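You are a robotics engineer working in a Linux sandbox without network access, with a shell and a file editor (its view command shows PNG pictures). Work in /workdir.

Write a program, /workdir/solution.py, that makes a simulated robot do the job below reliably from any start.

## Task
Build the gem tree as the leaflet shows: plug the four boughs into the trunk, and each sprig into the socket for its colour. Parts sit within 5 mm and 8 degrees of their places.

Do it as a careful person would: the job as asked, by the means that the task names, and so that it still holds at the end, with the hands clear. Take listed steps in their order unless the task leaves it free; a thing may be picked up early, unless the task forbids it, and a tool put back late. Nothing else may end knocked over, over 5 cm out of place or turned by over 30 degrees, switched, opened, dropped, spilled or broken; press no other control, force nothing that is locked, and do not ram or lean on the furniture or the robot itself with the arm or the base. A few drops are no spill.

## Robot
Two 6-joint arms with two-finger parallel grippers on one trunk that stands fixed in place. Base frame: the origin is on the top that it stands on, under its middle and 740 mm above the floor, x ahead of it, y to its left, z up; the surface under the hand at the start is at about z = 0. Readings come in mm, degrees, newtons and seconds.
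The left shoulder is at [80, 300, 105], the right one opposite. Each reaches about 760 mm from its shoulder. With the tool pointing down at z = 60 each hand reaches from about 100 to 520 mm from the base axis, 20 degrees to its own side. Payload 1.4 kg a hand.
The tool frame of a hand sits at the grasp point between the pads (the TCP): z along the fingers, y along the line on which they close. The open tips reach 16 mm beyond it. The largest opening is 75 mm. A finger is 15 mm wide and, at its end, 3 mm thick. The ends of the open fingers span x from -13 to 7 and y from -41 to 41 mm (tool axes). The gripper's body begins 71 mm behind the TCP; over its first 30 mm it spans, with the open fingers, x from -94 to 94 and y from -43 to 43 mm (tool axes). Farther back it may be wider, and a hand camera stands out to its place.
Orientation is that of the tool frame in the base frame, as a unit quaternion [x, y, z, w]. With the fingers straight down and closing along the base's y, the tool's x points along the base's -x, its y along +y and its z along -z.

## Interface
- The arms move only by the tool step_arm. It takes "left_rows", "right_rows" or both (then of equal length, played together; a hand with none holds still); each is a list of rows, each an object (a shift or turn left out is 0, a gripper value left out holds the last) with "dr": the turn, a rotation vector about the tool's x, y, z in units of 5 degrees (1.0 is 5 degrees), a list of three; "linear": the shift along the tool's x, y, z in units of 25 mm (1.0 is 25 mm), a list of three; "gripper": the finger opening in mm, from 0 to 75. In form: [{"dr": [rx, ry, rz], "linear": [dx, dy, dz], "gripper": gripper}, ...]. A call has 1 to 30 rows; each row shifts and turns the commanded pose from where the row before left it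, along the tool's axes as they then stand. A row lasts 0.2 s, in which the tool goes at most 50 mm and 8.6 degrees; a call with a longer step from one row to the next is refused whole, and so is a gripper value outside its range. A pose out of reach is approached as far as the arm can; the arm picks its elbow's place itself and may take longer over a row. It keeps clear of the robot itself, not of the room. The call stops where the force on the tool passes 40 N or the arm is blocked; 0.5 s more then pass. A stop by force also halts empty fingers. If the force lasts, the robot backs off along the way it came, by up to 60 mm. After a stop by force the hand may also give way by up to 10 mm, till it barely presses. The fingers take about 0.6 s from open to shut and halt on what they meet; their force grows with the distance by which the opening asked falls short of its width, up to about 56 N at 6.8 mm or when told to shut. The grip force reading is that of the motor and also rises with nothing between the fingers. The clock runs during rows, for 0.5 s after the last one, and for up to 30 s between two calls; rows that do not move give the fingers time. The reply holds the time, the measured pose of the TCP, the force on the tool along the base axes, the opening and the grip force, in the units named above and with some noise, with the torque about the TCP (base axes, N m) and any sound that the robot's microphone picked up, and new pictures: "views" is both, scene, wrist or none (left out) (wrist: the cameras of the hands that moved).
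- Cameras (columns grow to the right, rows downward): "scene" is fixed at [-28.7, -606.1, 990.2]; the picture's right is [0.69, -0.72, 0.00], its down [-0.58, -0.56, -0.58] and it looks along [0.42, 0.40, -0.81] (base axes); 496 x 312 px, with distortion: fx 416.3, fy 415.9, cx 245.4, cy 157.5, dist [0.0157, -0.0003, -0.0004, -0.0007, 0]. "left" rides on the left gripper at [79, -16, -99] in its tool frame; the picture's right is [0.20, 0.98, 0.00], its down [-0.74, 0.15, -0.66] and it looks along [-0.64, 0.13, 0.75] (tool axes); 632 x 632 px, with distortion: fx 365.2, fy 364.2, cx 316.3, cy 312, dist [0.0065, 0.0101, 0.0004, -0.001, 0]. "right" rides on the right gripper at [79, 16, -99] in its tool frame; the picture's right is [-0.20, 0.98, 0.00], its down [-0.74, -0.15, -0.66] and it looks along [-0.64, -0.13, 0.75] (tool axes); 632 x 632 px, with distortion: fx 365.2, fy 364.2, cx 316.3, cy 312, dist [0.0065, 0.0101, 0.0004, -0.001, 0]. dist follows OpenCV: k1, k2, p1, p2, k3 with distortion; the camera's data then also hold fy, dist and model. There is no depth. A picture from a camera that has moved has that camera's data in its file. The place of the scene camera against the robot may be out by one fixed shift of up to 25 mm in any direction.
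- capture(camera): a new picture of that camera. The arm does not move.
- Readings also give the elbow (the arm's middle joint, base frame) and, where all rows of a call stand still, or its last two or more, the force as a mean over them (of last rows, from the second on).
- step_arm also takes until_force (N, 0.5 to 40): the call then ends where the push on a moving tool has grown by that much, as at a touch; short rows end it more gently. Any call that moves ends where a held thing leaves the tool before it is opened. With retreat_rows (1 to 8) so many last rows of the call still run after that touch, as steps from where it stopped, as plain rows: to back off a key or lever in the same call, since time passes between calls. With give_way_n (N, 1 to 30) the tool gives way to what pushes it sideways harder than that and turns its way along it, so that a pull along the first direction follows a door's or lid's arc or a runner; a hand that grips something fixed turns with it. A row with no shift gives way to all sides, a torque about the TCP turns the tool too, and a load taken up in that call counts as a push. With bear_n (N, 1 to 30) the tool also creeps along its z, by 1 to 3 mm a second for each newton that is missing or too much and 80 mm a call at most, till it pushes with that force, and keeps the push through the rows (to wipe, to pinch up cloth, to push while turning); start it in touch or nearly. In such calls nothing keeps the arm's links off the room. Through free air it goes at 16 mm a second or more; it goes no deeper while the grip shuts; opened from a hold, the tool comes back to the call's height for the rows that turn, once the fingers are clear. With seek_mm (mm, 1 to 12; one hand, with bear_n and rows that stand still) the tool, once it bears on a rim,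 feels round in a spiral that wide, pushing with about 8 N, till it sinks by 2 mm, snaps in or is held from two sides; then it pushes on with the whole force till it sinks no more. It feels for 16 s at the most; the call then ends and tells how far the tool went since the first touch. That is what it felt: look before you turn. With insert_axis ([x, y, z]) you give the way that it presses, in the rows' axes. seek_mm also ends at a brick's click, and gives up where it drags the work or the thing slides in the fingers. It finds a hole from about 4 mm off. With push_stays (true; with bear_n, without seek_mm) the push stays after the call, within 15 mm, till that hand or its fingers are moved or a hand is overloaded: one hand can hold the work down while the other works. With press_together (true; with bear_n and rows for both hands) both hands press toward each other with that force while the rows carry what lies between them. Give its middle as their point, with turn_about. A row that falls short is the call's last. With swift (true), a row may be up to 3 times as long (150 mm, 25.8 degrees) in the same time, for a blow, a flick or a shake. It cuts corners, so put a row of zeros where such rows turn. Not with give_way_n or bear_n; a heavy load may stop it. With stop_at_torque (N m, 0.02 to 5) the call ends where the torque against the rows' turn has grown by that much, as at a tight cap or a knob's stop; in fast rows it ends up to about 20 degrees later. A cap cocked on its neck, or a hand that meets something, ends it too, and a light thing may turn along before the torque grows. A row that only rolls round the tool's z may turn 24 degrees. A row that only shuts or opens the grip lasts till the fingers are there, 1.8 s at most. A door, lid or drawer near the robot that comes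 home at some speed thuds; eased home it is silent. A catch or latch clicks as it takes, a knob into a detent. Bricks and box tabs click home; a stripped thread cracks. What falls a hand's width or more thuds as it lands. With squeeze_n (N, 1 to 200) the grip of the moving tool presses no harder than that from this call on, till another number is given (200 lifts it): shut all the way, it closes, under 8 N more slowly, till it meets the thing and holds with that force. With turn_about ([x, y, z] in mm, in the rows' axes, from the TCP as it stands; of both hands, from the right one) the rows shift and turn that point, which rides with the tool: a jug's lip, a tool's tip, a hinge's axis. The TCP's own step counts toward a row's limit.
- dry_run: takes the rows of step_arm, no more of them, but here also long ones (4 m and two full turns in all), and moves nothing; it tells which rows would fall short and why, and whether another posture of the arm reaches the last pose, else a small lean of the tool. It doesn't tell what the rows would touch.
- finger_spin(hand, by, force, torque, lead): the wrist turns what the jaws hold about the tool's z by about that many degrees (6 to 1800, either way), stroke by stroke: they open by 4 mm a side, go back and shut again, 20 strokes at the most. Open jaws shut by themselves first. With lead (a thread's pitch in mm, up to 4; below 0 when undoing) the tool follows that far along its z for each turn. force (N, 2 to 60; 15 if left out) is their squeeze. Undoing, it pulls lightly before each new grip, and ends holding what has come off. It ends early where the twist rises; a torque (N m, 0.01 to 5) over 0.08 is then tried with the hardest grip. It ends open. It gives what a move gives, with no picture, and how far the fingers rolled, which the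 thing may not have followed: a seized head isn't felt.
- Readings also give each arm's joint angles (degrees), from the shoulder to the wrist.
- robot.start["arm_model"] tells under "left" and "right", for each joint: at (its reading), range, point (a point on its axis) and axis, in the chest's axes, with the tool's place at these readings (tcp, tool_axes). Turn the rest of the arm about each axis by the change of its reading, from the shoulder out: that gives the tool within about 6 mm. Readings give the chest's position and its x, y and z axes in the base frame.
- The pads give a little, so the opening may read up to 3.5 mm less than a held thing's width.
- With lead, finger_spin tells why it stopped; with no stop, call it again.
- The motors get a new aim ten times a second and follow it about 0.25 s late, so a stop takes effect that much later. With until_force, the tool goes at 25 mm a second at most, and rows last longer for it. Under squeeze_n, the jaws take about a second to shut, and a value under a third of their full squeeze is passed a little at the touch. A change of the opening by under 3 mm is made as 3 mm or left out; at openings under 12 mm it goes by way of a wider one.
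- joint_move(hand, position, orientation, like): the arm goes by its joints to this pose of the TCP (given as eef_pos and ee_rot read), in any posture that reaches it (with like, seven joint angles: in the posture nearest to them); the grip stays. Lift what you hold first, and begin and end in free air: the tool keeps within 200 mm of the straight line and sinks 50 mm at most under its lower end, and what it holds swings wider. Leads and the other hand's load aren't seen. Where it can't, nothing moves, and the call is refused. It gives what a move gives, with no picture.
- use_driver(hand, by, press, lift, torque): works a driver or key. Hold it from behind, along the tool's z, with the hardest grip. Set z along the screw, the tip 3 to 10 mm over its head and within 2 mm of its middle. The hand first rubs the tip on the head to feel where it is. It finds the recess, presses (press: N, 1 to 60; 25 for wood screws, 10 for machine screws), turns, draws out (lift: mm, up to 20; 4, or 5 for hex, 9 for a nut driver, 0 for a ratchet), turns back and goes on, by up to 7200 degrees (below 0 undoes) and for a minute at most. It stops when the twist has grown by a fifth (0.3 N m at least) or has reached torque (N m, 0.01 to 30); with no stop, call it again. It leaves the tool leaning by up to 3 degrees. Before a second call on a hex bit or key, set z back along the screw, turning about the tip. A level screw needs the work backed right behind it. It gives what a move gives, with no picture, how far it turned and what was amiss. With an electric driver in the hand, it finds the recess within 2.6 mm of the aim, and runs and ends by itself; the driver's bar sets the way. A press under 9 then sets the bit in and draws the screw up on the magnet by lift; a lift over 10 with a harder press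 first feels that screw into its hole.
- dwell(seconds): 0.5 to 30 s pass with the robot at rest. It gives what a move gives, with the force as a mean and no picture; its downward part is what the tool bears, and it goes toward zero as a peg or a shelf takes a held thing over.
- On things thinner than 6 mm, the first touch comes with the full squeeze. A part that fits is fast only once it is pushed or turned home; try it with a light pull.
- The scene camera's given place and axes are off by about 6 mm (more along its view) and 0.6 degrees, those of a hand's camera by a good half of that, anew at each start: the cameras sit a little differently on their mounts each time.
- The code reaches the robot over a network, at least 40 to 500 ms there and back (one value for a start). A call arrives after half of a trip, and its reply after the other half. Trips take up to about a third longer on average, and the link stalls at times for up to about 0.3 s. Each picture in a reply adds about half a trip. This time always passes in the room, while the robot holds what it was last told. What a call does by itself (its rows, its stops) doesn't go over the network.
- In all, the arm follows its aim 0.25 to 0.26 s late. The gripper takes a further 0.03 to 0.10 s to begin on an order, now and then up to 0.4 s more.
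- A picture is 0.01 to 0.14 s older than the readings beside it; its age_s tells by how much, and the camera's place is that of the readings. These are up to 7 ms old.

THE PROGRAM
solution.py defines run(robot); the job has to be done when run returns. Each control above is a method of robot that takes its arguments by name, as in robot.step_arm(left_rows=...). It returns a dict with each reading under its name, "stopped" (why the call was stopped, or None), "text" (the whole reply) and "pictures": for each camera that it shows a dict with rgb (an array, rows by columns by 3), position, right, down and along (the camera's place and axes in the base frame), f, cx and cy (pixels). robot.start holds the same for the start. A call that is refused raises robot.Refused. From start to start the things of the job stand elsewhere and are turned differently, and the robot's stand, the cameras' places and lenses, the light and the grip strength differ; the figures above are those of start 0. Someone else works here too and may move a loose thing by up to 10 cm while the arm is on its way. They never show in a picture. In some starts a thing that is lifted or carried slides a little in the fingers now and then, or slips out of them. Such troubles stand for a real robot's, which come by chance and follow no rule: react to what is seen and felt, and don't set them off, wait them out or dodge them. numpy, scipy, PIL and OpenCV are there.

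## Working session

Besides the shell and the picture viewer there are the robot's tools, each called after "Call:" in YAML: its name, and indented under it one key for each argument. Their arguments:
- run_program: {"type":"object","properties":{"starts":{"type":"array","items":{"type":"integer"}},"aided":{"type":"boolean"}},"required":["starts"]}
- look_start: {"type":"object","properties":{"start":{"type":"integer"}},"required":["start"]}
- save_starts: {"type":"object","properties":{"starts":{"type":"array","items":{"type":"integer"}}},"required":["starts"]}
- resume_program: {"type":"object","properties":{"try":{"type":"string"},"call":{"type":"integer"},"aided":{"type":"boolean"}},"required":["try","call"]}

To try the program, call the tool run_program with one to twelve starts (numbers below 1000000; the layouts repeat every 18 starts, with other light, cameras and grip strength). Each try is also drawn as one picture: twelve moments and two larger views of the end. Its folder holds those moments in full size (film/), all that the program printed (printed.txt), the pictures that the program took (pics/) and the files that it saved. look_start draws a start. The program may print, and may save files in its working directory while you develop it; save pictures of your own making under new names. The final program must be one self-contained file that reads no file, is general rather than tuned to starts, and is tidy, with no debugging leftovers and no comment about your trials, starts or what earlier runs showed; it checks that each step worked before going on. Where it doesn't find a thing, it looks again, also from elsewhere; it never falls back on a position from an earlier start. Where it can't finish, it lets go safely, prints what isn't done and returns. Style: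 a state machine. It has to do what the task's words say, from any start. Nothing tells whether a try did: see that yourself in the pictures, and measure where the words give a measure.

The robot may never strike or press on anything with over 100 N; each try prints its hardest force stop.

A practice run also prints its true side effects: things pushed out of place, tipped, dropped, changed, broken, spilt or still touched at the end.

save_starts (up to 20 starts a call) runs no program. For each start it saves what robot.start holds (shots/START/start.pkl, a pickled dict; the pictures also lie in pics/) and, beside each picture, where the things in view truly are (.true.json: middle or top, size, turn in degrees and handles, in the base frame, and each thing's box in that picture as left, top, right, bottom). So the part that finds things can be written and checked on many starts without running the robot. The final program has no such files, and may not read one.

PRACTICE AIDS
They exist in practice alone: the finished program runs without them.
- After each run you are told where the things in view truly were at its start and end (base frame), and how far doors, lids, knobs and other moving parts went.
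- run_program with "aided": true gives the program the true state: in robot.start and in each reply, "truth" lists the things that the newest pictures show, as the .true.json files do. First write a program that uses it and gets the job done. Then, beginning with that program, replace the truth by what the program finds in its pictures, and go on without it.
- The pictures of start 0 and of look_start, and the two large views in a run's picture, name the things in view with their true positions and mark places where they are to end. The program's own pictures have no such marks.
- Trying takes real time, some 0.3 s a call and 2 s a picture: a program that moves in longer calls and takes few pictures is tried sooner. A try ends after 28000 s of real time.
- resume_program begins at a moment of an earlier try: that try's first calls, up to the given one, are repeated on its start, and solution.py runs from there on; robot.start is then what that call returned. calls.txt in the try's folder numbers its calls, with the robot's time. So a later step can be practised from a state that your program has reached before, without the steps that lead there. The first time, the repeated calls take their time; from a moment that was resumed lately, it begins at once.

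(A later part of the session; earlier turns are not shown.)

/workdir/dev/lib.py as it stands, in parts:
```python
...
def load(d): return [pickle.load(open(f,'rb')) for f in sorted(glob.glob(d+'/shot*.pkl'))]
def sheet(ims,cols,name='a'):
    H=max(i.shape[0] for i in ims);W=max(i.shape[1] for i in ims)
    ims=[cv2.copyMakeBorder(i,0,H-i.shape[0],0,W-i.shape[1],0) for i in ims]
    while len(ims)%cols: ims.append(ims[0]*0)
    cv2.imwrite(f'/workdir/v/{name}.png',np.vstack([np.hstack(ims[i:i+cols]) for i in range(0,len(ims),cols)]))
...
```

```bash
cd /workdir; cat src/d_world.py
```

```text
# ---------------------------------------------------------------- what is known, and how surely

class Belief:
    """The state and covariance of one Kalman filter that all frames share."""

    def __init__(self):
        self.state, self.cov = np.zeros(0), np.zeros((0, 0))

    def add(self, sigmas):
        slot = slice(len(self.state), len(self.state) + len(sigmas))
        self.state, self.cov = np.pad(self.state, (0, len(sigmas))), np.pad(self.cov, (0, len(sigmas)))
        self.reset(slot, sigmas)
        return slot

    def reset(self, slot, sigmas):
        self.state[slot] = self.cov[slot] = self.cov[:, slot] = 0
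        self.cov[slot, slot] = np.diag(np.square(sigmas))

    def save(self):
        return self.state.copy(), self.cov.copy()

    def restore(self, saved):
        self.state, self.cov = saved[0].copy(), saved[1].copy()

    def informed(self, cov, information):
        """The covariance after a measurement."""
        cov = np.linalg.solve(np.eye(len(cov)) + cov @ information, cov)
        return (cov + cov.T) / 2


class Frame:
    """An uncertain pose that rides on a parent frame."""

    def __init__(self, belief, parent=None, anchor=np.eye(4), sigmas=np.zeros(6)):
        self.belief, self.parent, self.anchor = belief, parent, anchor
        self.slot = belief.add(sigmas)

    def base(self):
        return self.parent.pose() @ self.anchor if self.parent else self.anchor

    def pose(self):
        return self.base() @ to_pose(self.belief.state[self.slot])

    def own_moves(self):
        base = self.base()
        return twists(base[:3, :3], carry(base, [self.belief.state[self.slot][:3]])[0])

    def moves(self):
        """The frame's twist for a change of each number of the state."""
        moves = self.parent.moves() if self.parent else np.zeros((6, len(self.belief.state)))
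        moves[:, self.slot] = self.own_moves()
        return moves

    def put(self, parent, anchor, sigmas):
        """Forgets the pose and starts anew."""
        self.parent, self.anchor = parent, anchor
        self.belief.reset(self.slot, sigmas)

    def attach(self, parent):
        """Lets the frame ride on another parent from where it is now."""
        belief, pose, relative = self.belief, self.pose(), self.moves() - parent.moves()
        self.parent, self.anchor = parent, inv(parent.pose()) @ pose
        belief.state[self.slot] = 0
        change = np.eye(len(belief.state))
        change[self.slot] = inv(self.own_moves()) @ relative
        belief.cov = change @ belief.cov @ change.T

    def loosen(self, sigmas, about=None):
        """Allows for a shift and a turn in the axes of a pose, by default its own."""
        about = self.pose() if about is None else about
        spread = inv(self.own_moves()) @ twists(about[:3, :3], about[:3, 3]) * sigmas
        self.belief.cov[self.slot, self.slot] += spread @ spread.T

    def rides_on(self, other):
        return self is other or (self.parent is not None and self.parent.rides_on(other))


class Thing(Frame):
    """A frame with a shape.  While its place is unknown it has no parent."""

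    def __init__(self, belief, name, shape, kind=None):
        super().__init__(belief)
        self.name, self.shape, self.kind = name, shape, kind
        self.plugged = False

    def known(self):
        return self.parent is not None and (not isinstance(self.parent, Thing) or self.parent.known())

    def drawn(self):
        return self.pose(), list(enumerate(self.shape))[self.plugged:]


class Hand(Thing):
    """The tool frame.  Each joint is truly off its reading by an offset, a give under gravity,
    a play that depends on the way it last turned, and a rest that drifts as the arm moves."""

    ERROR_GUESS = np.concatenate([np.zeros(6), [0, 0.05, 0.05, 0.3, 1, 0], [-0.15] + [-0.03] * 5, np.zeros(6)])
    DRIFT = np.array([0.07, 0.06, 0.07, 0.1, 0.1, 0.1])
    ERROR_SIGMAS = np.concatenate([[1, 1.2, 1.2, 2, 2, 2], [0, 0.08, 0.08, 0.4, 0.7, 0], [0.1] * 6, DRIFT])

    def __init__(self, belief, name, stand):
        super().__init__(belief, name, [])
        self.errors = belief.add(self.ERROR_SIGMAS)
        self.foot = Frame(belief, stand, shift(60, -300 * SIDE[name]), [1, 1, 1, 0.1, 0.1, 0])
        self.camera = Frame(belief, self, CAMERA[name], [2.5, 2.5, 2.5, 0.5, 0.5, 0.5])
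        self.reading = None

    def known(self):
        return True

    def read(self, reading):
        """Takes joint angles, the ways that the joints last turned, and the opening."""
        if self.reading is not None:
            belief, drift = self.belief, slice(self.errors.stop - 6, self.errors.stop)
            kept = np.exp(-norm(reading.joints - self.reading.joints) / 25)
            belief.state[drift] *= kept
            belief.cov[drift] *= kept
            belief.cov[:, drift] *= kept
            belief.cov[drift, drift] += np.diag(self.DRIFT ** 2) * (1 - kept ** 2)
        self.reading, self.shape = reading, hand_shape(reading.opening)
        self.effects = self.error_effects(reading.joints, reading.ways)

    def error_effects(self, joints, ways):
        torques = gravity_torques(self.name, joint_frames(self.name, joints))
        return np.hstack([np.eye(6), np.diag(torques), np.diag(ways), np.eye(6)])

    def joint_errors(self, effects):
        return effects @ (self.ERROR_GUESS + self.belief.state[self.errors])

    def joints(self):
        return self.reading.joints + self.joint_errors(self.effects)

    def stand(self):
        """Takes poses from the arm's ideal kinematics to the base frame."""
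        return self.foot.pose() @ inv(self.foot.anchor)

    def pose(self):
        return self.stand() @ tool_pose(self.name, self.joints())

    def moves(self):
        moves = self.foot.moves()
        moves[:, self.errors] = joint_twists(self.name, self.stand() @ joint_frames(self.name, self.joints())) @ self.effects
        return moves


class Agreement(dict):
    """For each thing, how much of its outline is due in a picture and how much of that is there."""

    def due(self, things):
        return sum(self[thing][0] for thing in things if thing in self)

    def share(self, things):
        return sum(self[thing][1] for thing in things if thing in self) / (self.due(things) + 1)


class Matcher:
    """Fits the belief to one picture."""

    def __init__(self, view, things):
        self.view, self.hand, self.belief = view, view.hand, view.hand.belief
        self.things = [thing for thing in things if thing.known()] + [view.hand]

    def draw(self):
        self.hand.read(self.view.reading)
        self.camera = self.hand.camera.pose()
        self.sketch = Sketch(self.view, self.camera, [thing.drawn() for thing in self.things])
        return self.sketch

    def chosen(self, things):
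        """Which outline points belong to these things."""
        return np.isin(self.sketch.owner, [k for k, thing in enumerate(self.things) if thing in things])

    def family(self, head):
        return [thing for thing in self.things if thing is head or (thing.rides_on(head) and head is not self.hand)]

    def relative_moves(self, thing):
        return thing.moves() - self.hand.camera.moves()

    def fit(self, things):
        """Updates the belief from the outlines of these things; tells how unlikely the change was."""
        belief, (start, cov) = self.belief, self.belief.save()
        self.draw()
        rough_cov = cov
        for thing in things:
            rough_cov = self.seek(thing, [other for other in self.family(thing) if other in things], rough_cov)
        for reach in (7, 4, 3):
            information, pull = self.edge_pull(things, reach)
            pull += information @ (belief.state - start)
            belief.cov = belief.informed(cov, information)
            belief.state = start + belief.cov @ pull
            self.draw()
        change = belief.state - start
        return np.sqrt(max(change @ (pull - information @ change), 0))

    def seek(self, thing, family, cov):
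        """Where a thing's place in the picture is unsure, tries many poses on blurred maps and takes the best."""
        sketch, view = self.sketch, self.view
        mine = np.flatnonzero(self.chosen(family))
        if len(mine) < 25:
            return cov
        mine = RNG.permutation(mine)[:300]
        pose = thing.pose()
        to_world = twists(pose[:3, :3], pose[:3, 3])
        moves = inv(to_world) @ self.relative_moves(thing)
        prior = moves @ cov @ moves.T + 1e-4 * np.eye(6)
        shifts = sketch.pixel_moves(self.camera)[mine] @ to_world
        gram = np.einsum("nij,nik->jk", shifts, shifts) / len(mine)
        spread = np.sqrt(np.trace(gram @ prior))
        if spread < 2 or (spread > 25 and len(mine) < 60):
            return cov
        to_camera = inv(self.camera) @ pose
        points, normals = carry(inv(to_camera), sketch.points[mine]), sketch.normals[mine]
        material, scale = sketch.material[mine], sketch.scale[mine]
        sigmas = sketch.sigmas[sketch.piece[mine]] * scale
        tries = RNG.multivariate_normal(np.zeros(6), prior * 1.5, int(np.clip(150 * spread, 600, 4000)))
        for blur in [b for b in (8, 8, 8, 4, 4, 2, 2) if b < spread]:
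            pixels = view.project(carry(to_camera @ to_pose(tries), points))
            inset = np.where(material <= COPPER, np.minimum(blur, 3 * scale), blur)
            contrast = (view.material(material, pixels - inset[:, None] * normals, blur)
                        - view.material(material, pixels + 1.5 * blur * normals, blur)) * view.inside(pixels)
            weights = np.where(material <= COPPER, 1.5, 1) / (1 + (sigmas / blur) ** 2 / 4)
            merit = contrast @ weights * min(0.5, 100 / weights.sum()) - 0.5 * np.sum(tries @ inv(prior) * tries, 1)
            best = tries[np.argsort(-merit)[:30]]
            jitter = RNG.multivariate_normal(np.zeros(6), inv(3 * inv(prior) + gram / (0.5 * blur) ** 2), 570)
            tries = np.vstack([best, np.tile(best, (19, 1)) + jitter])
        self.belief.state += cov @ moves.T @ inv(prior) @ best[0]
        self.draw()
        return self.belief.informed(cov, moves.T @ gram @ moves)

    def edge_pull(self, things, reach):
        """The information in the edges found near the outlines, and their pull on the state."""
        sketch, size = self.sketch, len(self.belief.state)
        offsets, found = sketch.find_edges(reach)
        found &= self.chosen(things)
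        slopes = np.einsum("ni,nij->nj", sketch.normals, sketch.pixel_moves(self.camera))
        truth = sketch.sigmas[sketch.piece] * sketch.scale
        sigmas = np.sqrt(truth ** 2 + 0.5 ** 2 + (0.4 * (reach - 3)) ** 2)
        weights = 1 / (sigmas ** 2 + (offsets / 1.5) ** 2)
        rows = np.column_stack([slopes, offsets, sketch.normals, np.ones(len(offsets))])
        sums = np.zeros((len(self.things), 7, 7))
        for number in np.unique(sketch.piece[found]):
            mine = found & (sketch.piece == number)
            gram = rows[mine].T @ (weights[mine, None] * rows[mine])
            shared = gram[7:, 7:] + np.eye(3) / (np.array([0.15, 0.15, 0.3]) ** 2 + truth[mine].mean() ** 2 / 2)
            sums[sketch.owners[number]] += gram[:7, :7] - gram[:7, 7:] @ np.linalg.solve(shared, gram[7:, :7])
        information, pull = np.zeros((size, size)), np.zeros(size)
        for thing, gram in zip(self.things, sums):
            if gram.any():
                moves = self.relative_moves(thing)
                information += moves.T @ gram[:6, :6] @ moves
                pull += moves.T @ gram[:6, 6]
        return information, pull

    def agreement(self):
        sketch = self.sketch
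        offsets, found = sketch.find_edges(4)
        truth = sketch.sigmas[sketch.piece]
        hits = found & (abs(offsets) < 1.3 + 1.5 * truth * sketch.scale)
        due, seen = (np.bincount(sketch.owner, w, len(self.things)) for w in (sketch.weights, sketch.weights * hits))
        return Agreement(zip(self.things, np.column_stack([due, seen])))


class World:
    """All things of the job, and the ways to find them and to follow them."""

    IN_HOLE = {"long": [0.3, 0.3, 0.2, 1, 0.7, 1.5], "short": [0.3, 0.3, 0.2, 1, 0.7, 1.5], "sprig": [0.3, 0.3, 0.2, 1, 1, 0]}

    def __init__(self):
        belief = self.belief = Belief()
        self.table = Frame(belief)
        stand = Frame(belief, sigmas=[0, 0, 4, 1, 1, 0])
        self.hands = {name: Hand(belief, name, stand) for name in SIDE}
        self.trunk = Thing(belief, "trunk", trunk_shape())
        self.bough_board = Thing(belief, "board of boughs", board_shape(0))
        self.sprig_board = Thing(belief, "board of sprigs", board_shape(1))
        self.bases = [self.sprig_board, self.bough_board, self.trunk]
        self.boughs, self.sprigs = [], []
        for hole, kind, heading in zip(BOUGH_HOLES, ["long", "short"] * 2, [-90, 90] * 2):
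            self.boughs.append(Thing(belief, f"{kind} bough", bough_shape(kind), kind))
            self.plug(self.boughs[-1], self.bough_board, shift(*hole, BOARD_TOP[0]) @ turn(Z, heading))
        for hole in SPRIG_HOLES:
            self.sprigs.append(Thing(belief, "sprig", sprig_shape(ANY_GEM), "sprig"))
            self.plug(self.sprigs[-1], self.sprig_board, shift(*(SPRIG_PITCH * hole), BOARD_TOP[1]))
        self.things = self.bases + self.boughs + self.sprigs
        self.colour_votes = np.zeros((len(self.sprigs), len(GEMS)))

    def plug(self, part, holder, seat):
        part.put(holder, seat @ turn(Y, BOUGH_SAG.get(part.kind, 0.0)), self.IN_HOLE[part.kind])
        part.plugged = True

    def family(self, head):
        return [thing for thing in self.things if thing.rides_on(head)]

    def observe(self, view, doubts=None):
        """Fits all things to a picture.  A thing that disagrees with it is given the leeway named in doubts
        and fitted again; if that doesn't help it is left out.  Tells the agreement, and what was left out."""
        belief, matcher = self.belief, Matcher(view, self.things)
        doubts = {**{base: [40, 40, 0, 0, 0, 8] for base in self.bases}, **(doubts or {})}
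        matcher.draw()
        sizes = {thing: matcher.chosen(matcher.family(thing)).sum() for thing in matcher.things}
        things = sorted(matcher.things, key=lambda thing: (thing is not view.hand, -sizes[thing]))
        prior, missing = belief.save(), []
        surprise, agreement = matcher.fit(things), matcher.agreement()
        for thing in [thing for thing in things if thing in doubts]:
            family = [other for other in matcher.family(thing) if other in things]
            share = agreement.share(family)
            if agreement.due(family) < 25 or (share > 0.6 and surprise < 6):
                continue
            fitted = belief.save()
            belief.restore(prior)
            thing.loosen(doubts[thing])
            loosened = belief.save()
            new_surprise, new = matcher.fit(things), matcher.agreement()
            gain = new.share(family) - share + 0.02 * max(surprise - max(new_surprise, 3), 0)
            if new.share(family) > 0.55 and new.due(family) > 0.5 * agreement.due(family) and gain > 0.12:
                prior, surprise, agreement = loosened, new_surprise, new
            elif share < 0.35:
                missing.append(thing)
                things = [other for other in things if other not in family]
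                belief.restore(prior)
                surprise, agreement = matcher.fit(things), matcher.agreement()
            else:
                belief.restore(fitted)
        agreement.sketch, agreement.missing = matcher.draw(), missing
        agreement.gems = self.gems_seen(matcher)
        view.camera = matcher.camera
        return agreement

    def gems_seen(self, matcher):
        """For each sprig, the pixels due to its ball and how many of them show each colour."""
        sketch = matcher.sketch
        owners = np.where(sketch.materials >= GREEN, sketch.owners + 1, 0)[sketch.ids].ravel()
        layers = [None] + [matcher.view.maps[gem].ravel() for gem in GEMS]
        counts = np.array([np.bincount(owners, layer, len(matcher.things) + 1)[1:] for layer in layers]).T
        return {thing: count for thing, count in zip(matcher.things, counts) if thing.kind == "sprig"}

    def probes(self, thing):
        """Points of a thing and of the table round it, with the materials that they should show."""
        points, materials = [], []
        for member in self.family(thing):
            local = inv(thing.pose()) @ member.pose()
            for part in member.shape[member.plugged:]:
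                middle = part.points.mean(0)
                spots = [middle]
                if part.ground:
                    rim = part.points[RNG.integers(len(part.points), size=60)]
                    top = np.ones(30) * part.points[:, Z].max()
                    spots = np.column_stack([rim[:30, :2] * RNG.uniform(0.4, 0.9, (30, 1)), top])
                    points += list((rim[30:] * [1, 1, 0]) * (1 + 30 / norm(rim[30:, :2], axis=1, keepdims=True)))
                    materials += [TABLE] * 30
                points += list(carry(local, spots))
                materials += [part.material] * len(spots)
        chosen = RNG.permutation(len(points))
        chosen = np.concatenate([chosen[np.array(materials)[chosen] == m][:20] for m in set(materials)])
        return np.array(points)[chosen], np.array(materials)[chosen]

    def likely_poses(self, thing, views, poses, blur):
        """Tries the poses against the pictures' colours, and gives the best few that differ."""
        thing.parent = None
        sights = []
        for view in views:
            sketch = Matcher(view, self.things).draw()
            free = (sketch.grounds | (sketch.owners < 0))[sketch.ids].astype(np.uint8)
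            free = cv2.erode(free, np.ones((9, 9)))
            maps = np.array([np.sqrt(cv2.GaussianBlur(m * free, (0, 0), blur)) for m in view.maps])
            sights.append((view, inv(view.hand.camera.pose()), free, maps))
        points, materials = self.probes(thing)
        groups = np.array([(materials == m) / np.sum(materials == m) for m in set(materials)]).T

        def merit(poses):
            total, count = np.zeros((2, len(poses), len(points)))
            for view, to_camera, free, maps in sights:
                near = view.inside(view.project((to_camera @ poses)[:, :3, 3]), -200)
                pixels = view.project(carry(to_camera @ poses[near], points))
                cells = np.clip(pixels, 0, view.size - 1).astype(int)
                valid = view.inside(pixels) * free[cells[..., 1], cells[..., 0]]
                total[near] += valid * maps[materials, cells[..., 1], cells[..., 0]]
                count[near] += valid
            return np.log((total + 0.03) / (count + 0.3) @ groups + 0.02).sum(1)

        for step in (10, 5, 3):
            poses = np.repeat(poses[np.argsort(-merit(poses))[:150]], 10, 0)
            x, y, heading = RNG.normal(0, step, (3, len(poses)))
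            poses = shift(*(poses[:, :2, 3].T + [x, y])) @ turn(Z, 0.7 * heading) @ shift(*-poses[:, :2, 3].T) @ poses
        poses, best = poses[np.argsort(-merit(poses))], []
        while len(poses) and len(best) < 4:
            best.append(poses[0])
            poses = poses[norm(carry(poses, points) - carry(poses[0], points), axis=2).mean(1) > 25]
        return best

    def find(self, thing, views, poses, sigmas, blur):
        """Looks for a thing near these poses in these pictures; tells whether its outline was found."""
        before, best, best_merit = self.belief.save(), None, 0
        for pose in self.likely_poses(thing, views, poses, blur):
            self.belief.restore(before)
            thing.put(self.table, pose, sigmas)
            family, matchers = self.family(thing), [Matcher(view, self.things) for view in views]
            matchers.sort(key=lambda matcher: -matcher.draw().weights[matcher.chosen(family)].sum())
            counts = np.zeros(2)
            for matcher in matchers[:3]:
                matcher.fit([matcher.hand] + family)
                counts += sum(matcher.agreement()[member] for member in family)
            merit = counts[1] - 0.55 * counts[0] - 10
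            if merit > best_merit:
                best, best_merit = (pose, self.belief.save()), merit
        self.belief.restore(best[1] if best else before)
        thing.parent, thing.anchor = (self.table, best[0]) if best else (None, np.eye(4))
        return thing.known()

    def find_base(self, base, views):
        x, y, heading = grid(range(0, 720, 25), range(-850, 600, 25), range(0, 360, 20)).T
        return self.find(base, views, shift(x, y) @ turn(Z, heading), [15, 15, 0, 0, 0, 7], 5)
```

```bash
cd /workdir; cat dev/lib.py dev/e5.py dev/t.py dev/fit.py; ls runs runs/007_start0 runs/006_start12; cat shots/0/pics/000_scene.true.json | head -c 3000
```

```text
import glob,pickle,sys,time
for _f in sorted(glob.glob('/workdir/src/[a-z]_*.py')): exec(compile(open(_f).read(),_f,'exec'),globals())
np.set_printoptions(precision=2,suppress=True,linewidth=170)
def load(d): return [pickle.load(open(f,'rb')) for f in sorted(glob.glob(d+'/shot*.pkl'))]
def sheet(ims,cols,name='a'):
    H=max(i.shape[0] for i in ims);W=max(i.shape[1] for i in ims)
    ims=[cv2.copyMakeBorder(i,0,H-i.shape[0],0,W-i.shape[1],0) for i in ims]
    while len(ims)%cols: ims.append(ims[0]*0)
    cv2.imwrite(f'/workdir/v/{name}.png',np.vstack([np.hstack(ims[i:i+cols]) for i in range(0,len(ims),cols)]))
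def draw(sk,crop=None,size=800,label='',reach=0):
    x0,y0,w=crop or (0,0,632);k=size/w
    im=cv2.warpAffine(sk.view.rgb[:,:,::-1],np.array([[-k,0,size-1+k*x0],[0,-k,size-1+k*y0]]),(size,size),flags=cv2.INTER_CUBIC)
    col=[(255,255,0)]*len(sk.pixels)
    if reach and len(sk.pixels):
        r,f=sk.find_edges(reach);col=[(0,255,0) if a and abs(b)<1 else (0,255,255) if a else (255,0,255) for a,b in zip(f,r)]
    for p,c in zip(sk.pixels,col):
        q=size-1-k*(p-[x0,y0]);cv2.circle(im,(int(q[0]*8),int(q[1]*8)),7,c,-1,cv2.LINE_AA,3)
    cv2.putText(im,label,(5,18),0,.55,(0,255,255),1);return im
def mkview(s,W):
    v=View(s['pic']);v.hand=W.hands[s['hand']];v.reading=s['reading'];return v
def xyh(t): p=t.pose();return np.r_[p[:3,3],np.degrees(np.arctan2(p[1,0],p[0,0]))].round(1)
import pickle
def keep(arm,tag=''):
    keep.n=getattr(keep,'n',0)+1
    pickle.dump(dict(hand=arm.name,pic=arm.reply['pictures'][arm.name],reading=arm.hand.reading,tag=tag,t=arm.reply['t']),open(f'shot{keep.n:03d}.pkl','wb'))
def run(robot):
    B=Belief();stand=Frame(B);A={h:Arm(robot,Hand(B,h,stand)) for h in SIDE}
    for h,a in A.items():
        y=-300*SIDE[h]
        a.follow(a.joints_for(np.array([shift(396,y,z)@turn(Y,180-t) for z,t in((150,1),(200,12),(250,25))]+[shift(250,y,250)@turn(Y,154)])))
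    for h,sw in (('right',(0,-35,-70,35,70)),('left',(0,35,70))):
        a=A[h];q=a.joints_for(shift(250,-300*SIDE[h],250)@turn(Y,154))
        for s in sw:
            g=q+[s,0,0,0,0,0];a.follow([g]);a.picture();keep(a)
        a.follow([q]);G=shift(270,-300*SIDE[h]+10,255)@turn(Y,150);e=[]
        for k in range(5): a.slide(G);e.append(round(float(norm(a.miss(G))),1))
        a.slide(shift(z=-12)@G);e.append(a.miss(shift(z=-12)@G).round(1).tolist())
        print(h,e,a.lag.round(2).T.tolist(),a.reply['t'])
from lib import *
def uv(c): c=np.log(np.array(c,float)+1);return np.array([c[0]-c[1],c[1]-c[2],np.exp(c[1])/100])
for k in (0,6):
    for s in load(f'../runs/007_start{k}'):
        v=View(s['pic']);rgb=v.rgb;g=np.median(rgb[540:620:2,220:420:2].reshape(-1,3),0)
        f=lambda m:uv(np.median(rgb[:300][v.maps[m][:300]>.6],0)) if (v.maps[m][:300]>.6).sum()>300 else np.zeros(3)
        print(k,s['hand'][0],'grip',uv(g),'table',f(TABLE),'wood',f(WOOD),'mean',uv(rgb.reshape(-1,3).mean(0)))
from lib import *
import kin
S=load('../runs/005_start12');C,_,_,th=pickle.load(open('../runs/005_start12/ba2.pkl','rb'))
V=[View(s['pic']) for s in S]
MOUNT={h:CAMERA[h]@to_pose(th[24*(h=='left')+18:][:6]) for h in SIDE}
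COL={(-2,-1):ORANGE,(-2,0):PURPLE,(-1,-1):GREEN,(-1,0):RED,(-1,1):GREEN,(0,-1):GREEN,(0,0):YELLOW,(0,1):ORANGE,(1,-1):ORANGE,(1,0):GREEN,(1,1):ORANGE,(2,0):RED,(2,1):PURPLE}
PO={'trunk':np.array([389.5,10.5,-2.5,0,0,-91.]),'bb':np.array([358,-291,-2.5,0,0,-3.]),'sb':np.array([280,255.5,-2.5,0,0,3.]),'b':np.tile([0,0,0,0,3.,0],(4,1))}
def things(a):
    h=S[a]['hand'];B=to_pose(PO['bb']);P=to_pose(PO['sb']);out=[(to_pose(PO['trunk']),list(enumerate(trunk_shape()))),(B,list(enumerate(board_shape(0)))),(P,list(enumerate(board_shape(1))))]
    for k in range(4): out.append((B@shift(*BOUGH_HOLES[k],BOARD_TOP[0])@turn(Z,90 if k%2 else -90)@to_pose(PO['b'][k]),list(enumerate(bough_shape('short' if k%2 else 'long')))[1:]))
    for ij in SPRIG_HOLES: out.append((P@shift(*(SPRIG_PITCH*ij),BOARD_TOP[1]),list(enumerate(sprig_shape(COL[ij])))[1:]))
    out.append((C[a]@inv(MOUNT[h]),list(enumerate(hand_shape(S[a][h+'_opening'])))))
    return out
for k in SIDE_LIMB:
    if SIDE_LIMB[k].ndim==2: SIDE_LIMB[k]=np.array([SIDE_LIMB[k]]*2)
if __name__=='__main__':
    t=time.time();sheet([draw(Sketch(V[a],C[a],things(a)),size=632,label=str(a)) for a in (7,14,21,54,58,62)],3);print(time.time()-t)
def verts(th):
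    return {(i,n):carry(T,p.points) for i,(T,sh) in enumerate(th) for n,p in sh}
def flat(th):
    v=verts(th);off={};o=0
    for k in v: off[k]=o;o+=len(v[k])
    return np.vstack(list(v.values())),off
def fit(params,reaches,views,use=lambda sk:True,cams=False,things=things,V=V,C=C,quiet=False):
    P=[(a,i,s) for a,idx,s in params for i in ([tuple(j) for j in np.argwhere(np.ones(a.shape))] if idx is None else idx)]
    x0=np.array([a[i] for a,i,s in P]);sig=np.array([s for a,i,s in P])
    for reach in reaches:
        base,off=flat(things(views[0])[:-1]);D=[]
        for a,i,s in P:
            a[i]+=.01;D.append((flat(things(views[0])[:-1])[0]-base)/.01);a[i]-=.01
        D=np.array(D);H=np.diag(1/sig**2);g=(x0-np.array([a[i] for a,i,s in P]))/sig**2;stat=[]
        for v in views:
            th=things(v);sk=Sketch(V[v],C[v],th);r,f=sk.find_edges(reach);f&=(sk.owner<len(th)-1)&use(sk)&(sk.points[:,2]<450)
            if f.sum()<5: continue
            o=np.array([off.get((a,b),0) for a,b in zip(sk.owner,sk.numbers[sk.piece])]);ia,ib,t=sk.between
            M=np.einsum('ni,nij->nj',sk.normals,sk.pixel_moves(C[v]))[f];r=r[f];t=t[f]
            J=np.einsum('nk,pnk->np',M[:,:3],D[:,(o+ia)[f]]*(1-t[:,None])+D[:,(o+ib)[f]]*t[:,None])
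            s=np.hypot(np.hypot(sk.sigmas[sk.piece]*sk.scale,.35)[f],(reach-2)*.4);w=1/s**2/(1+(r/s/1.5)**2)/4
            Hv=J.T@(w[:,None]*J);gv=J.T@(w*r)
            if cams:
                A=-M@twists(C[v][:3,:3],C[v][:3,3]);Hc=A.T@(w[:,None]*A)+np.diag(1/np.array([.3]*3+[.08]*3)**2);B=J.T@(w[:,None]*A);gc=A.T@(w*r)
                Hv-=B@inv(Hc)@B.T;gv-=B@inv(Hc)@gc;C[v]=C[v]@to_pose(inv(Hc)@gc*.7)
            H+=Hv;g+=gv;stat+=list(r[sk.material[f]==BRASS])
        d=np.linalg.solve(H,g)
        for (a,i,s),dd in zip(P,d): a[i]+=dd
        if not quiet: print(reach,len(stat),round(np.median(np.abs(stat)),3),round(np.median(stat),3),round(abs(d).max(),2))
    return np.sqrt(np.diag(inv(H)))
NAMES='CUP SOCKET SQUARE_PEG SQUARE_COLLAR ROUND_PEG ROUND_COLLAR BALL BOUGH_CUPS MAIN_LIMB SIDE_LIMB TRUNK_SOCKETS TRUNK_TOP TRUNK_STEM TRUNK_ARMS STONE BOARD_TOP BOARD_HALF BOUGH_HOLES SPRIG_PITCH FINGER PO'.split()
def save(): pickle.dump(({n:globals()[n] for n in NAMES},C),open('fit.pkl','wb'))
def restore():
    d,c=pickle.load(open('fit.pkl','rb'));C[:]=c
    for n,v in d.items():
            for k in v: globals()[n][k]=v[k].copy()
        else: globals()[n][...]=v
def show(names):
    for n in names.split(): print(n,str(globals()[n]).replace('\n',' ').replace('array','').replace('  ',' ').replace('  ',' '))
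runs:
002_start1
003_start12
004_start12
005_start12
006_start12
007_start0
007_start1
007_start5
007_start6

runs/006_start12:
calls.txt
film
film.png
pics
printed.txt
shot001.pkl
shot002.pkl
shot003.pkl
shot004.pkl
shot005.pkl
shot006.pkl
shot007.pkl
shot008.pkl
shot009.pkl
shot010.pkl
shot011.pkl
shot012.pkl
shot013.pkl
shot014.pkl
shot015.pkl
shot016.pkl
shot017.pkl
shot018.pkl
shot019.pkl
shot020.pkl
shot021.pkl
shot022.pkl
shot023.pkl
solution.py

runs/007_start0:
calls.txt
film
film.png
pics
printed.txt
shot001.pkl
shot002.pkl
shot003.pkl
shot004.pkl
shot005.pkl
shot006.pkl
shot007.pkl
shot008.pkl
solution.py
{"time_s": 0.0, "things": [{"name": "copper trunk on its stone", "centre": [401.0, -200.0, 100.0], "size": [177.0, 139.0, 200.0], "yaw": -106.0, "tilt": 0, "foot_top_z": [0.0, 200.0], "box": [224, 150, 271, 211]}, {"name": "long copper bough", "centre": [362.0, -435.0, 36.0], "size": [111.0, 74.0, 66.0], "yaw": -97.0, "tilt": 3, "foot_top_z": [0.0, 72.0], "box": [284, 227, 320, 260]}, {"name": "long copper bough", "centre": [525.0, -455.0, 36.0], "size": [111.0, 74.0, 66.0], "yaw": -97.0, "tilt": 3, "foot_top_z": [0.0, 72.0], "box": [330, 191, 367, 222]}, {"name": "short copper bough", "centre": [443.0, -447.0, 37.0], "size": [94.0, 72.0, 68.0], "yaw": 83.0, "tilt": 3, "foot_top_z": [0.0, 74.0], "box": [312, 207, 341, 241]}, {"name": "short copper bough", "centre": [606.0, -467.0, 37.0], "size": [94.0, 72.0, 68.0], "yaw": 83.0, "tilt": 3, "foot_top_z": [0.0, 74.0], "box": [356, 172, 385, 204]}, {"name": "yellow citrine sprig", "centre": [246.0, 62.0, 36.0], "size": [42.0, 42.0, 62.0], "yaw": -102.0, "tilt": 0, "foot_top_z": [5.0, 67.0], "box": [129, 145, 142, 161]}, {"name": "purple amethyst sprig", "centre": [126.0, 87.0, 36.0], "size": [42.0, 42.0, 62.0], "yaw":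 -102.0, "tilt": 0, "foot_top_z": [5.0, 67.0], "box": [86, 166, 101, 181]}, {"name": "green aventurine sprig", "centre": [305.0, 50.0, 36.0], "size": [42.0, 42.0, 62.0], "yaw": -102.0, "tilt": 0, "foot_top_z": [5.0, 67.0], "box": [149, 136, 163, 151]}, {"name": "green aventurine sprig", "centre": [174.0, 16.0, 36.0], "size": [42.0, 42.0, 62.0], "yaw": -102.0, "tilt": 0, "foot_top_z": [5.0, 67.0], "box": [116, 171, 132, 186]}, {"name": "purple amethyst sprig", "centre": [377.0, 96.0, 36.0], "size": [42.0, 42.0, 62.0], "yaw": -102.0, "tilt": 0, "foot_top_z": [5.0, 67.0], "box": [158, 113, 171, 128]}, {"name": "green aventurine sprig", "centre": [198.0, 134.0, 36.0], "size": [42.0, 42.0, 62.0], "yaw": -102.0, "tilt": 0, "foot_top_z": [5.0, 67.0], "box": [99, 141, 113, 156]}, {"name": "green aventurine sprig", "centre": [233.0, 4.0, 36.0], "size": [42.0, 42.0, 62.0], "yaw": -102.0, "tilt": 0, "foot_top_z": [5.0, 67.0], "box": [138, 161, 153, 175]}, {"name": "red garnet sprig", "centre": [365.0, 37.0, 36.0], "size": [42.0, 42.0, 62.0], "yaw": -102.0, "tilt": 0, "foot_top_z": [5.0, 67.0], "box": [168, 127, 182, 141]}, {"name": "orange carnelian sprig", "centre": [114.0, 29.0, 36.0], "size": [42.0, 42.0, 62.0], "yaw": -102.0, "tilt": 0, "foot_top_z": [5.0, 67.0], "box": [95, 182, 111, 197]}, {"name": "orange carnelian sprig", "centre": [318.0, 109.0, 36.0], "size": [42.0, 42.0, 62.0], "yaw": -102.0, "tilt": 0, "foot_top_z": [5.0, 67.0], "box": [139, 122, 153, 137]}, {"name": "red garnet sprig", "centre": [186.0, 75.0, 36.0], "size": [42.0, 42.0, 62.0], "yaw": -102.0, "tilt": 0, "foot_top_z": [5.0, 67.0], "box": [108, 156, 123, 170]}]}
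```

View /workdir/start0/pics/000_scene.png

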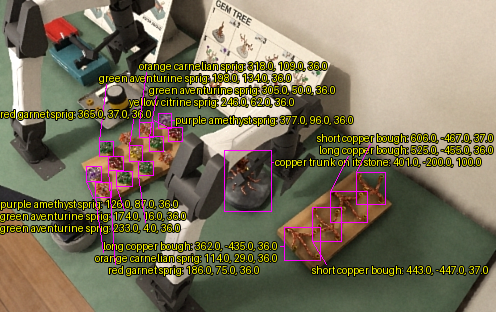

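```bash
cd /workdir; cat > dev/layouts.py <<'E'
import json,glob,numpy as np
L={}
for s in range(18):
    th={}
    for f in sorted(glob.glob(f'/workdir/shots/{s}/pics/*.true.json')):
        for t in json.load(open(f))['things']: th[(t['name'],tuple(t['centre']))]=t
    th=list(th.values())
    tr=[t for t in th if 'trunk' in t['name']];b=[t for t in th if 'bough' in t['name']];sp=[t for t in th if 'sprig' in t['name']]
    L[s]=(tr,b,sp)
if __name__=='__main__':
  for s,(tr,b,sp) in L.items():
    print(s,[(t['centre'][:2],t['yaw']) for t in tr],len(b),np.mean([t['centre'][:2] for t in b],0).round() if b else '',[t['yaw'] for t in b][:1],len(sp),[t['centre'][:2] for t in sp if 'yellow' in t['name']],np.mean([t['centre'][:2] for t in sp],0).round(),sp[0]['yaw'],set(t['name'] for t in json.load(open(f'/workdir/shots/{s}/pics/000_scene.true.json'))['things'] if not any(k in t['name'] for k in ('trunk','bough','sprig'))))
E
python3 dev/layouts.py; cd dev; cat > t.py <<'E'
from lib import *
ims=[]
for k in (0,6):
    for s in load(f'../runs/007_start{k}'): ims.append(cv2.resize(s['pic']['rgb'][::-1,::-1,::-1],(400,400),interpolation=cv2.INTER_AREA))
sheet(ims,4)
E
python3 t.py
```

```text
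0 [([401.0, -200.0], -106.0)] 4 [ 484. -451.] [-97.0] 11 [[246.0, 62.0]] [240.  64.] -102.0 set()
1 [([358.0, -223.0], -127.0)] 3 [ 402. -504.] [-108.0] 12 [[263.0, 38.0]] [254.  33.] -63.0 set()
2 [([389.0, -39.0], -117.0)] 4 [ 460. -258.] [-94.0] 11 [[348.0, 206.0]] [342. 206.] -96.0 set()
3 [([384.0, -27.0], -103.0)] 4 [ 326. -270.] [-89.0] 11 [[278.0, 215.0]] [272. 215.] -92.0 set()
4 [([399.0, -33.0], -106.0)] 4 [ 303. -282.] [-97.0] 11 [[328.0, 223.0]] [334. 234.] -93.0 set()
5 [([352.0, -345.0], -77.0)] 4 [ 454. -566.] [-85.0] 11 [[235.0, -64.0]] [230. -66.] -68.0 set()
6 [([260.0, -440.0], -69.0)] 4 [ 289. -674.] [-74.0] 11 [[219.0, -136.0]] [ 213. -135.] -104.0 set()
7 [([331.0, -38.0], -108.0)] 3 [ 421. -288.] [-79.0] 12 [[361.0, 197.0]] [356. 202.] -90.0 set()
8 [([346.0, -29.0], -59.0)] 4 [ 293. -252.] [-88.0] 11 [[328.0, 209.0]] [328. 209.] -104.0 set()
9 [([401.0, -120.0], -72.0)] 4 [ 388. -392.] [-84.0] 11 [[316.0, 163.0]] [311. 165.] -116.0 set()
10 [([260.0, -390.0], -70.0)] 3 [ 152. -671.] [-81.0] 12 [[212.0, -106.0]] [ 207. -101.] -94.0 set()
11 [([339.0, -415.0], -91.0)] 3 [ 264. -676.] [-65.0] 12 [[228.0, -125.0]] [ 222. -122.] -71.0 set()
12 [([401.0, 10.0], -91.0)] 4 [ 369. -290.] [-93.0] 11 [[291.0, 259.0]] [286. 259.] -87.0 set()
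13 [([350.0, -90.0], -72.0)] 4 [ 484. -338.] [-82.0] 11 [[291.0, 119.0]] [285. 120.] -92.0 set()
14 [([392.0, -194.0], -79.0)] 4 [ 330. -482.] [-111.0] 11 [[266.0, 82.0]] [251.  73.] -76.0 set()
15 [([369.0, -125.0], -99.0)] 4 [ 298. -386.] [-90.0] 11 [[255.0, 105.0]] [249. 106.] -102.0 set()
16 [([318.0, -119.0], -81.0)] 4 [ 336. -372.] [-79.0] 11 [[275.0, 157.0]] [270. 160.] -112.0 set()
17 [([347.0, -204.0], -82.0)] 4 [ 276. -419.] [-96.0] 11 [[230.0, 18.0]] [224.  19.] -104.0 set()
```

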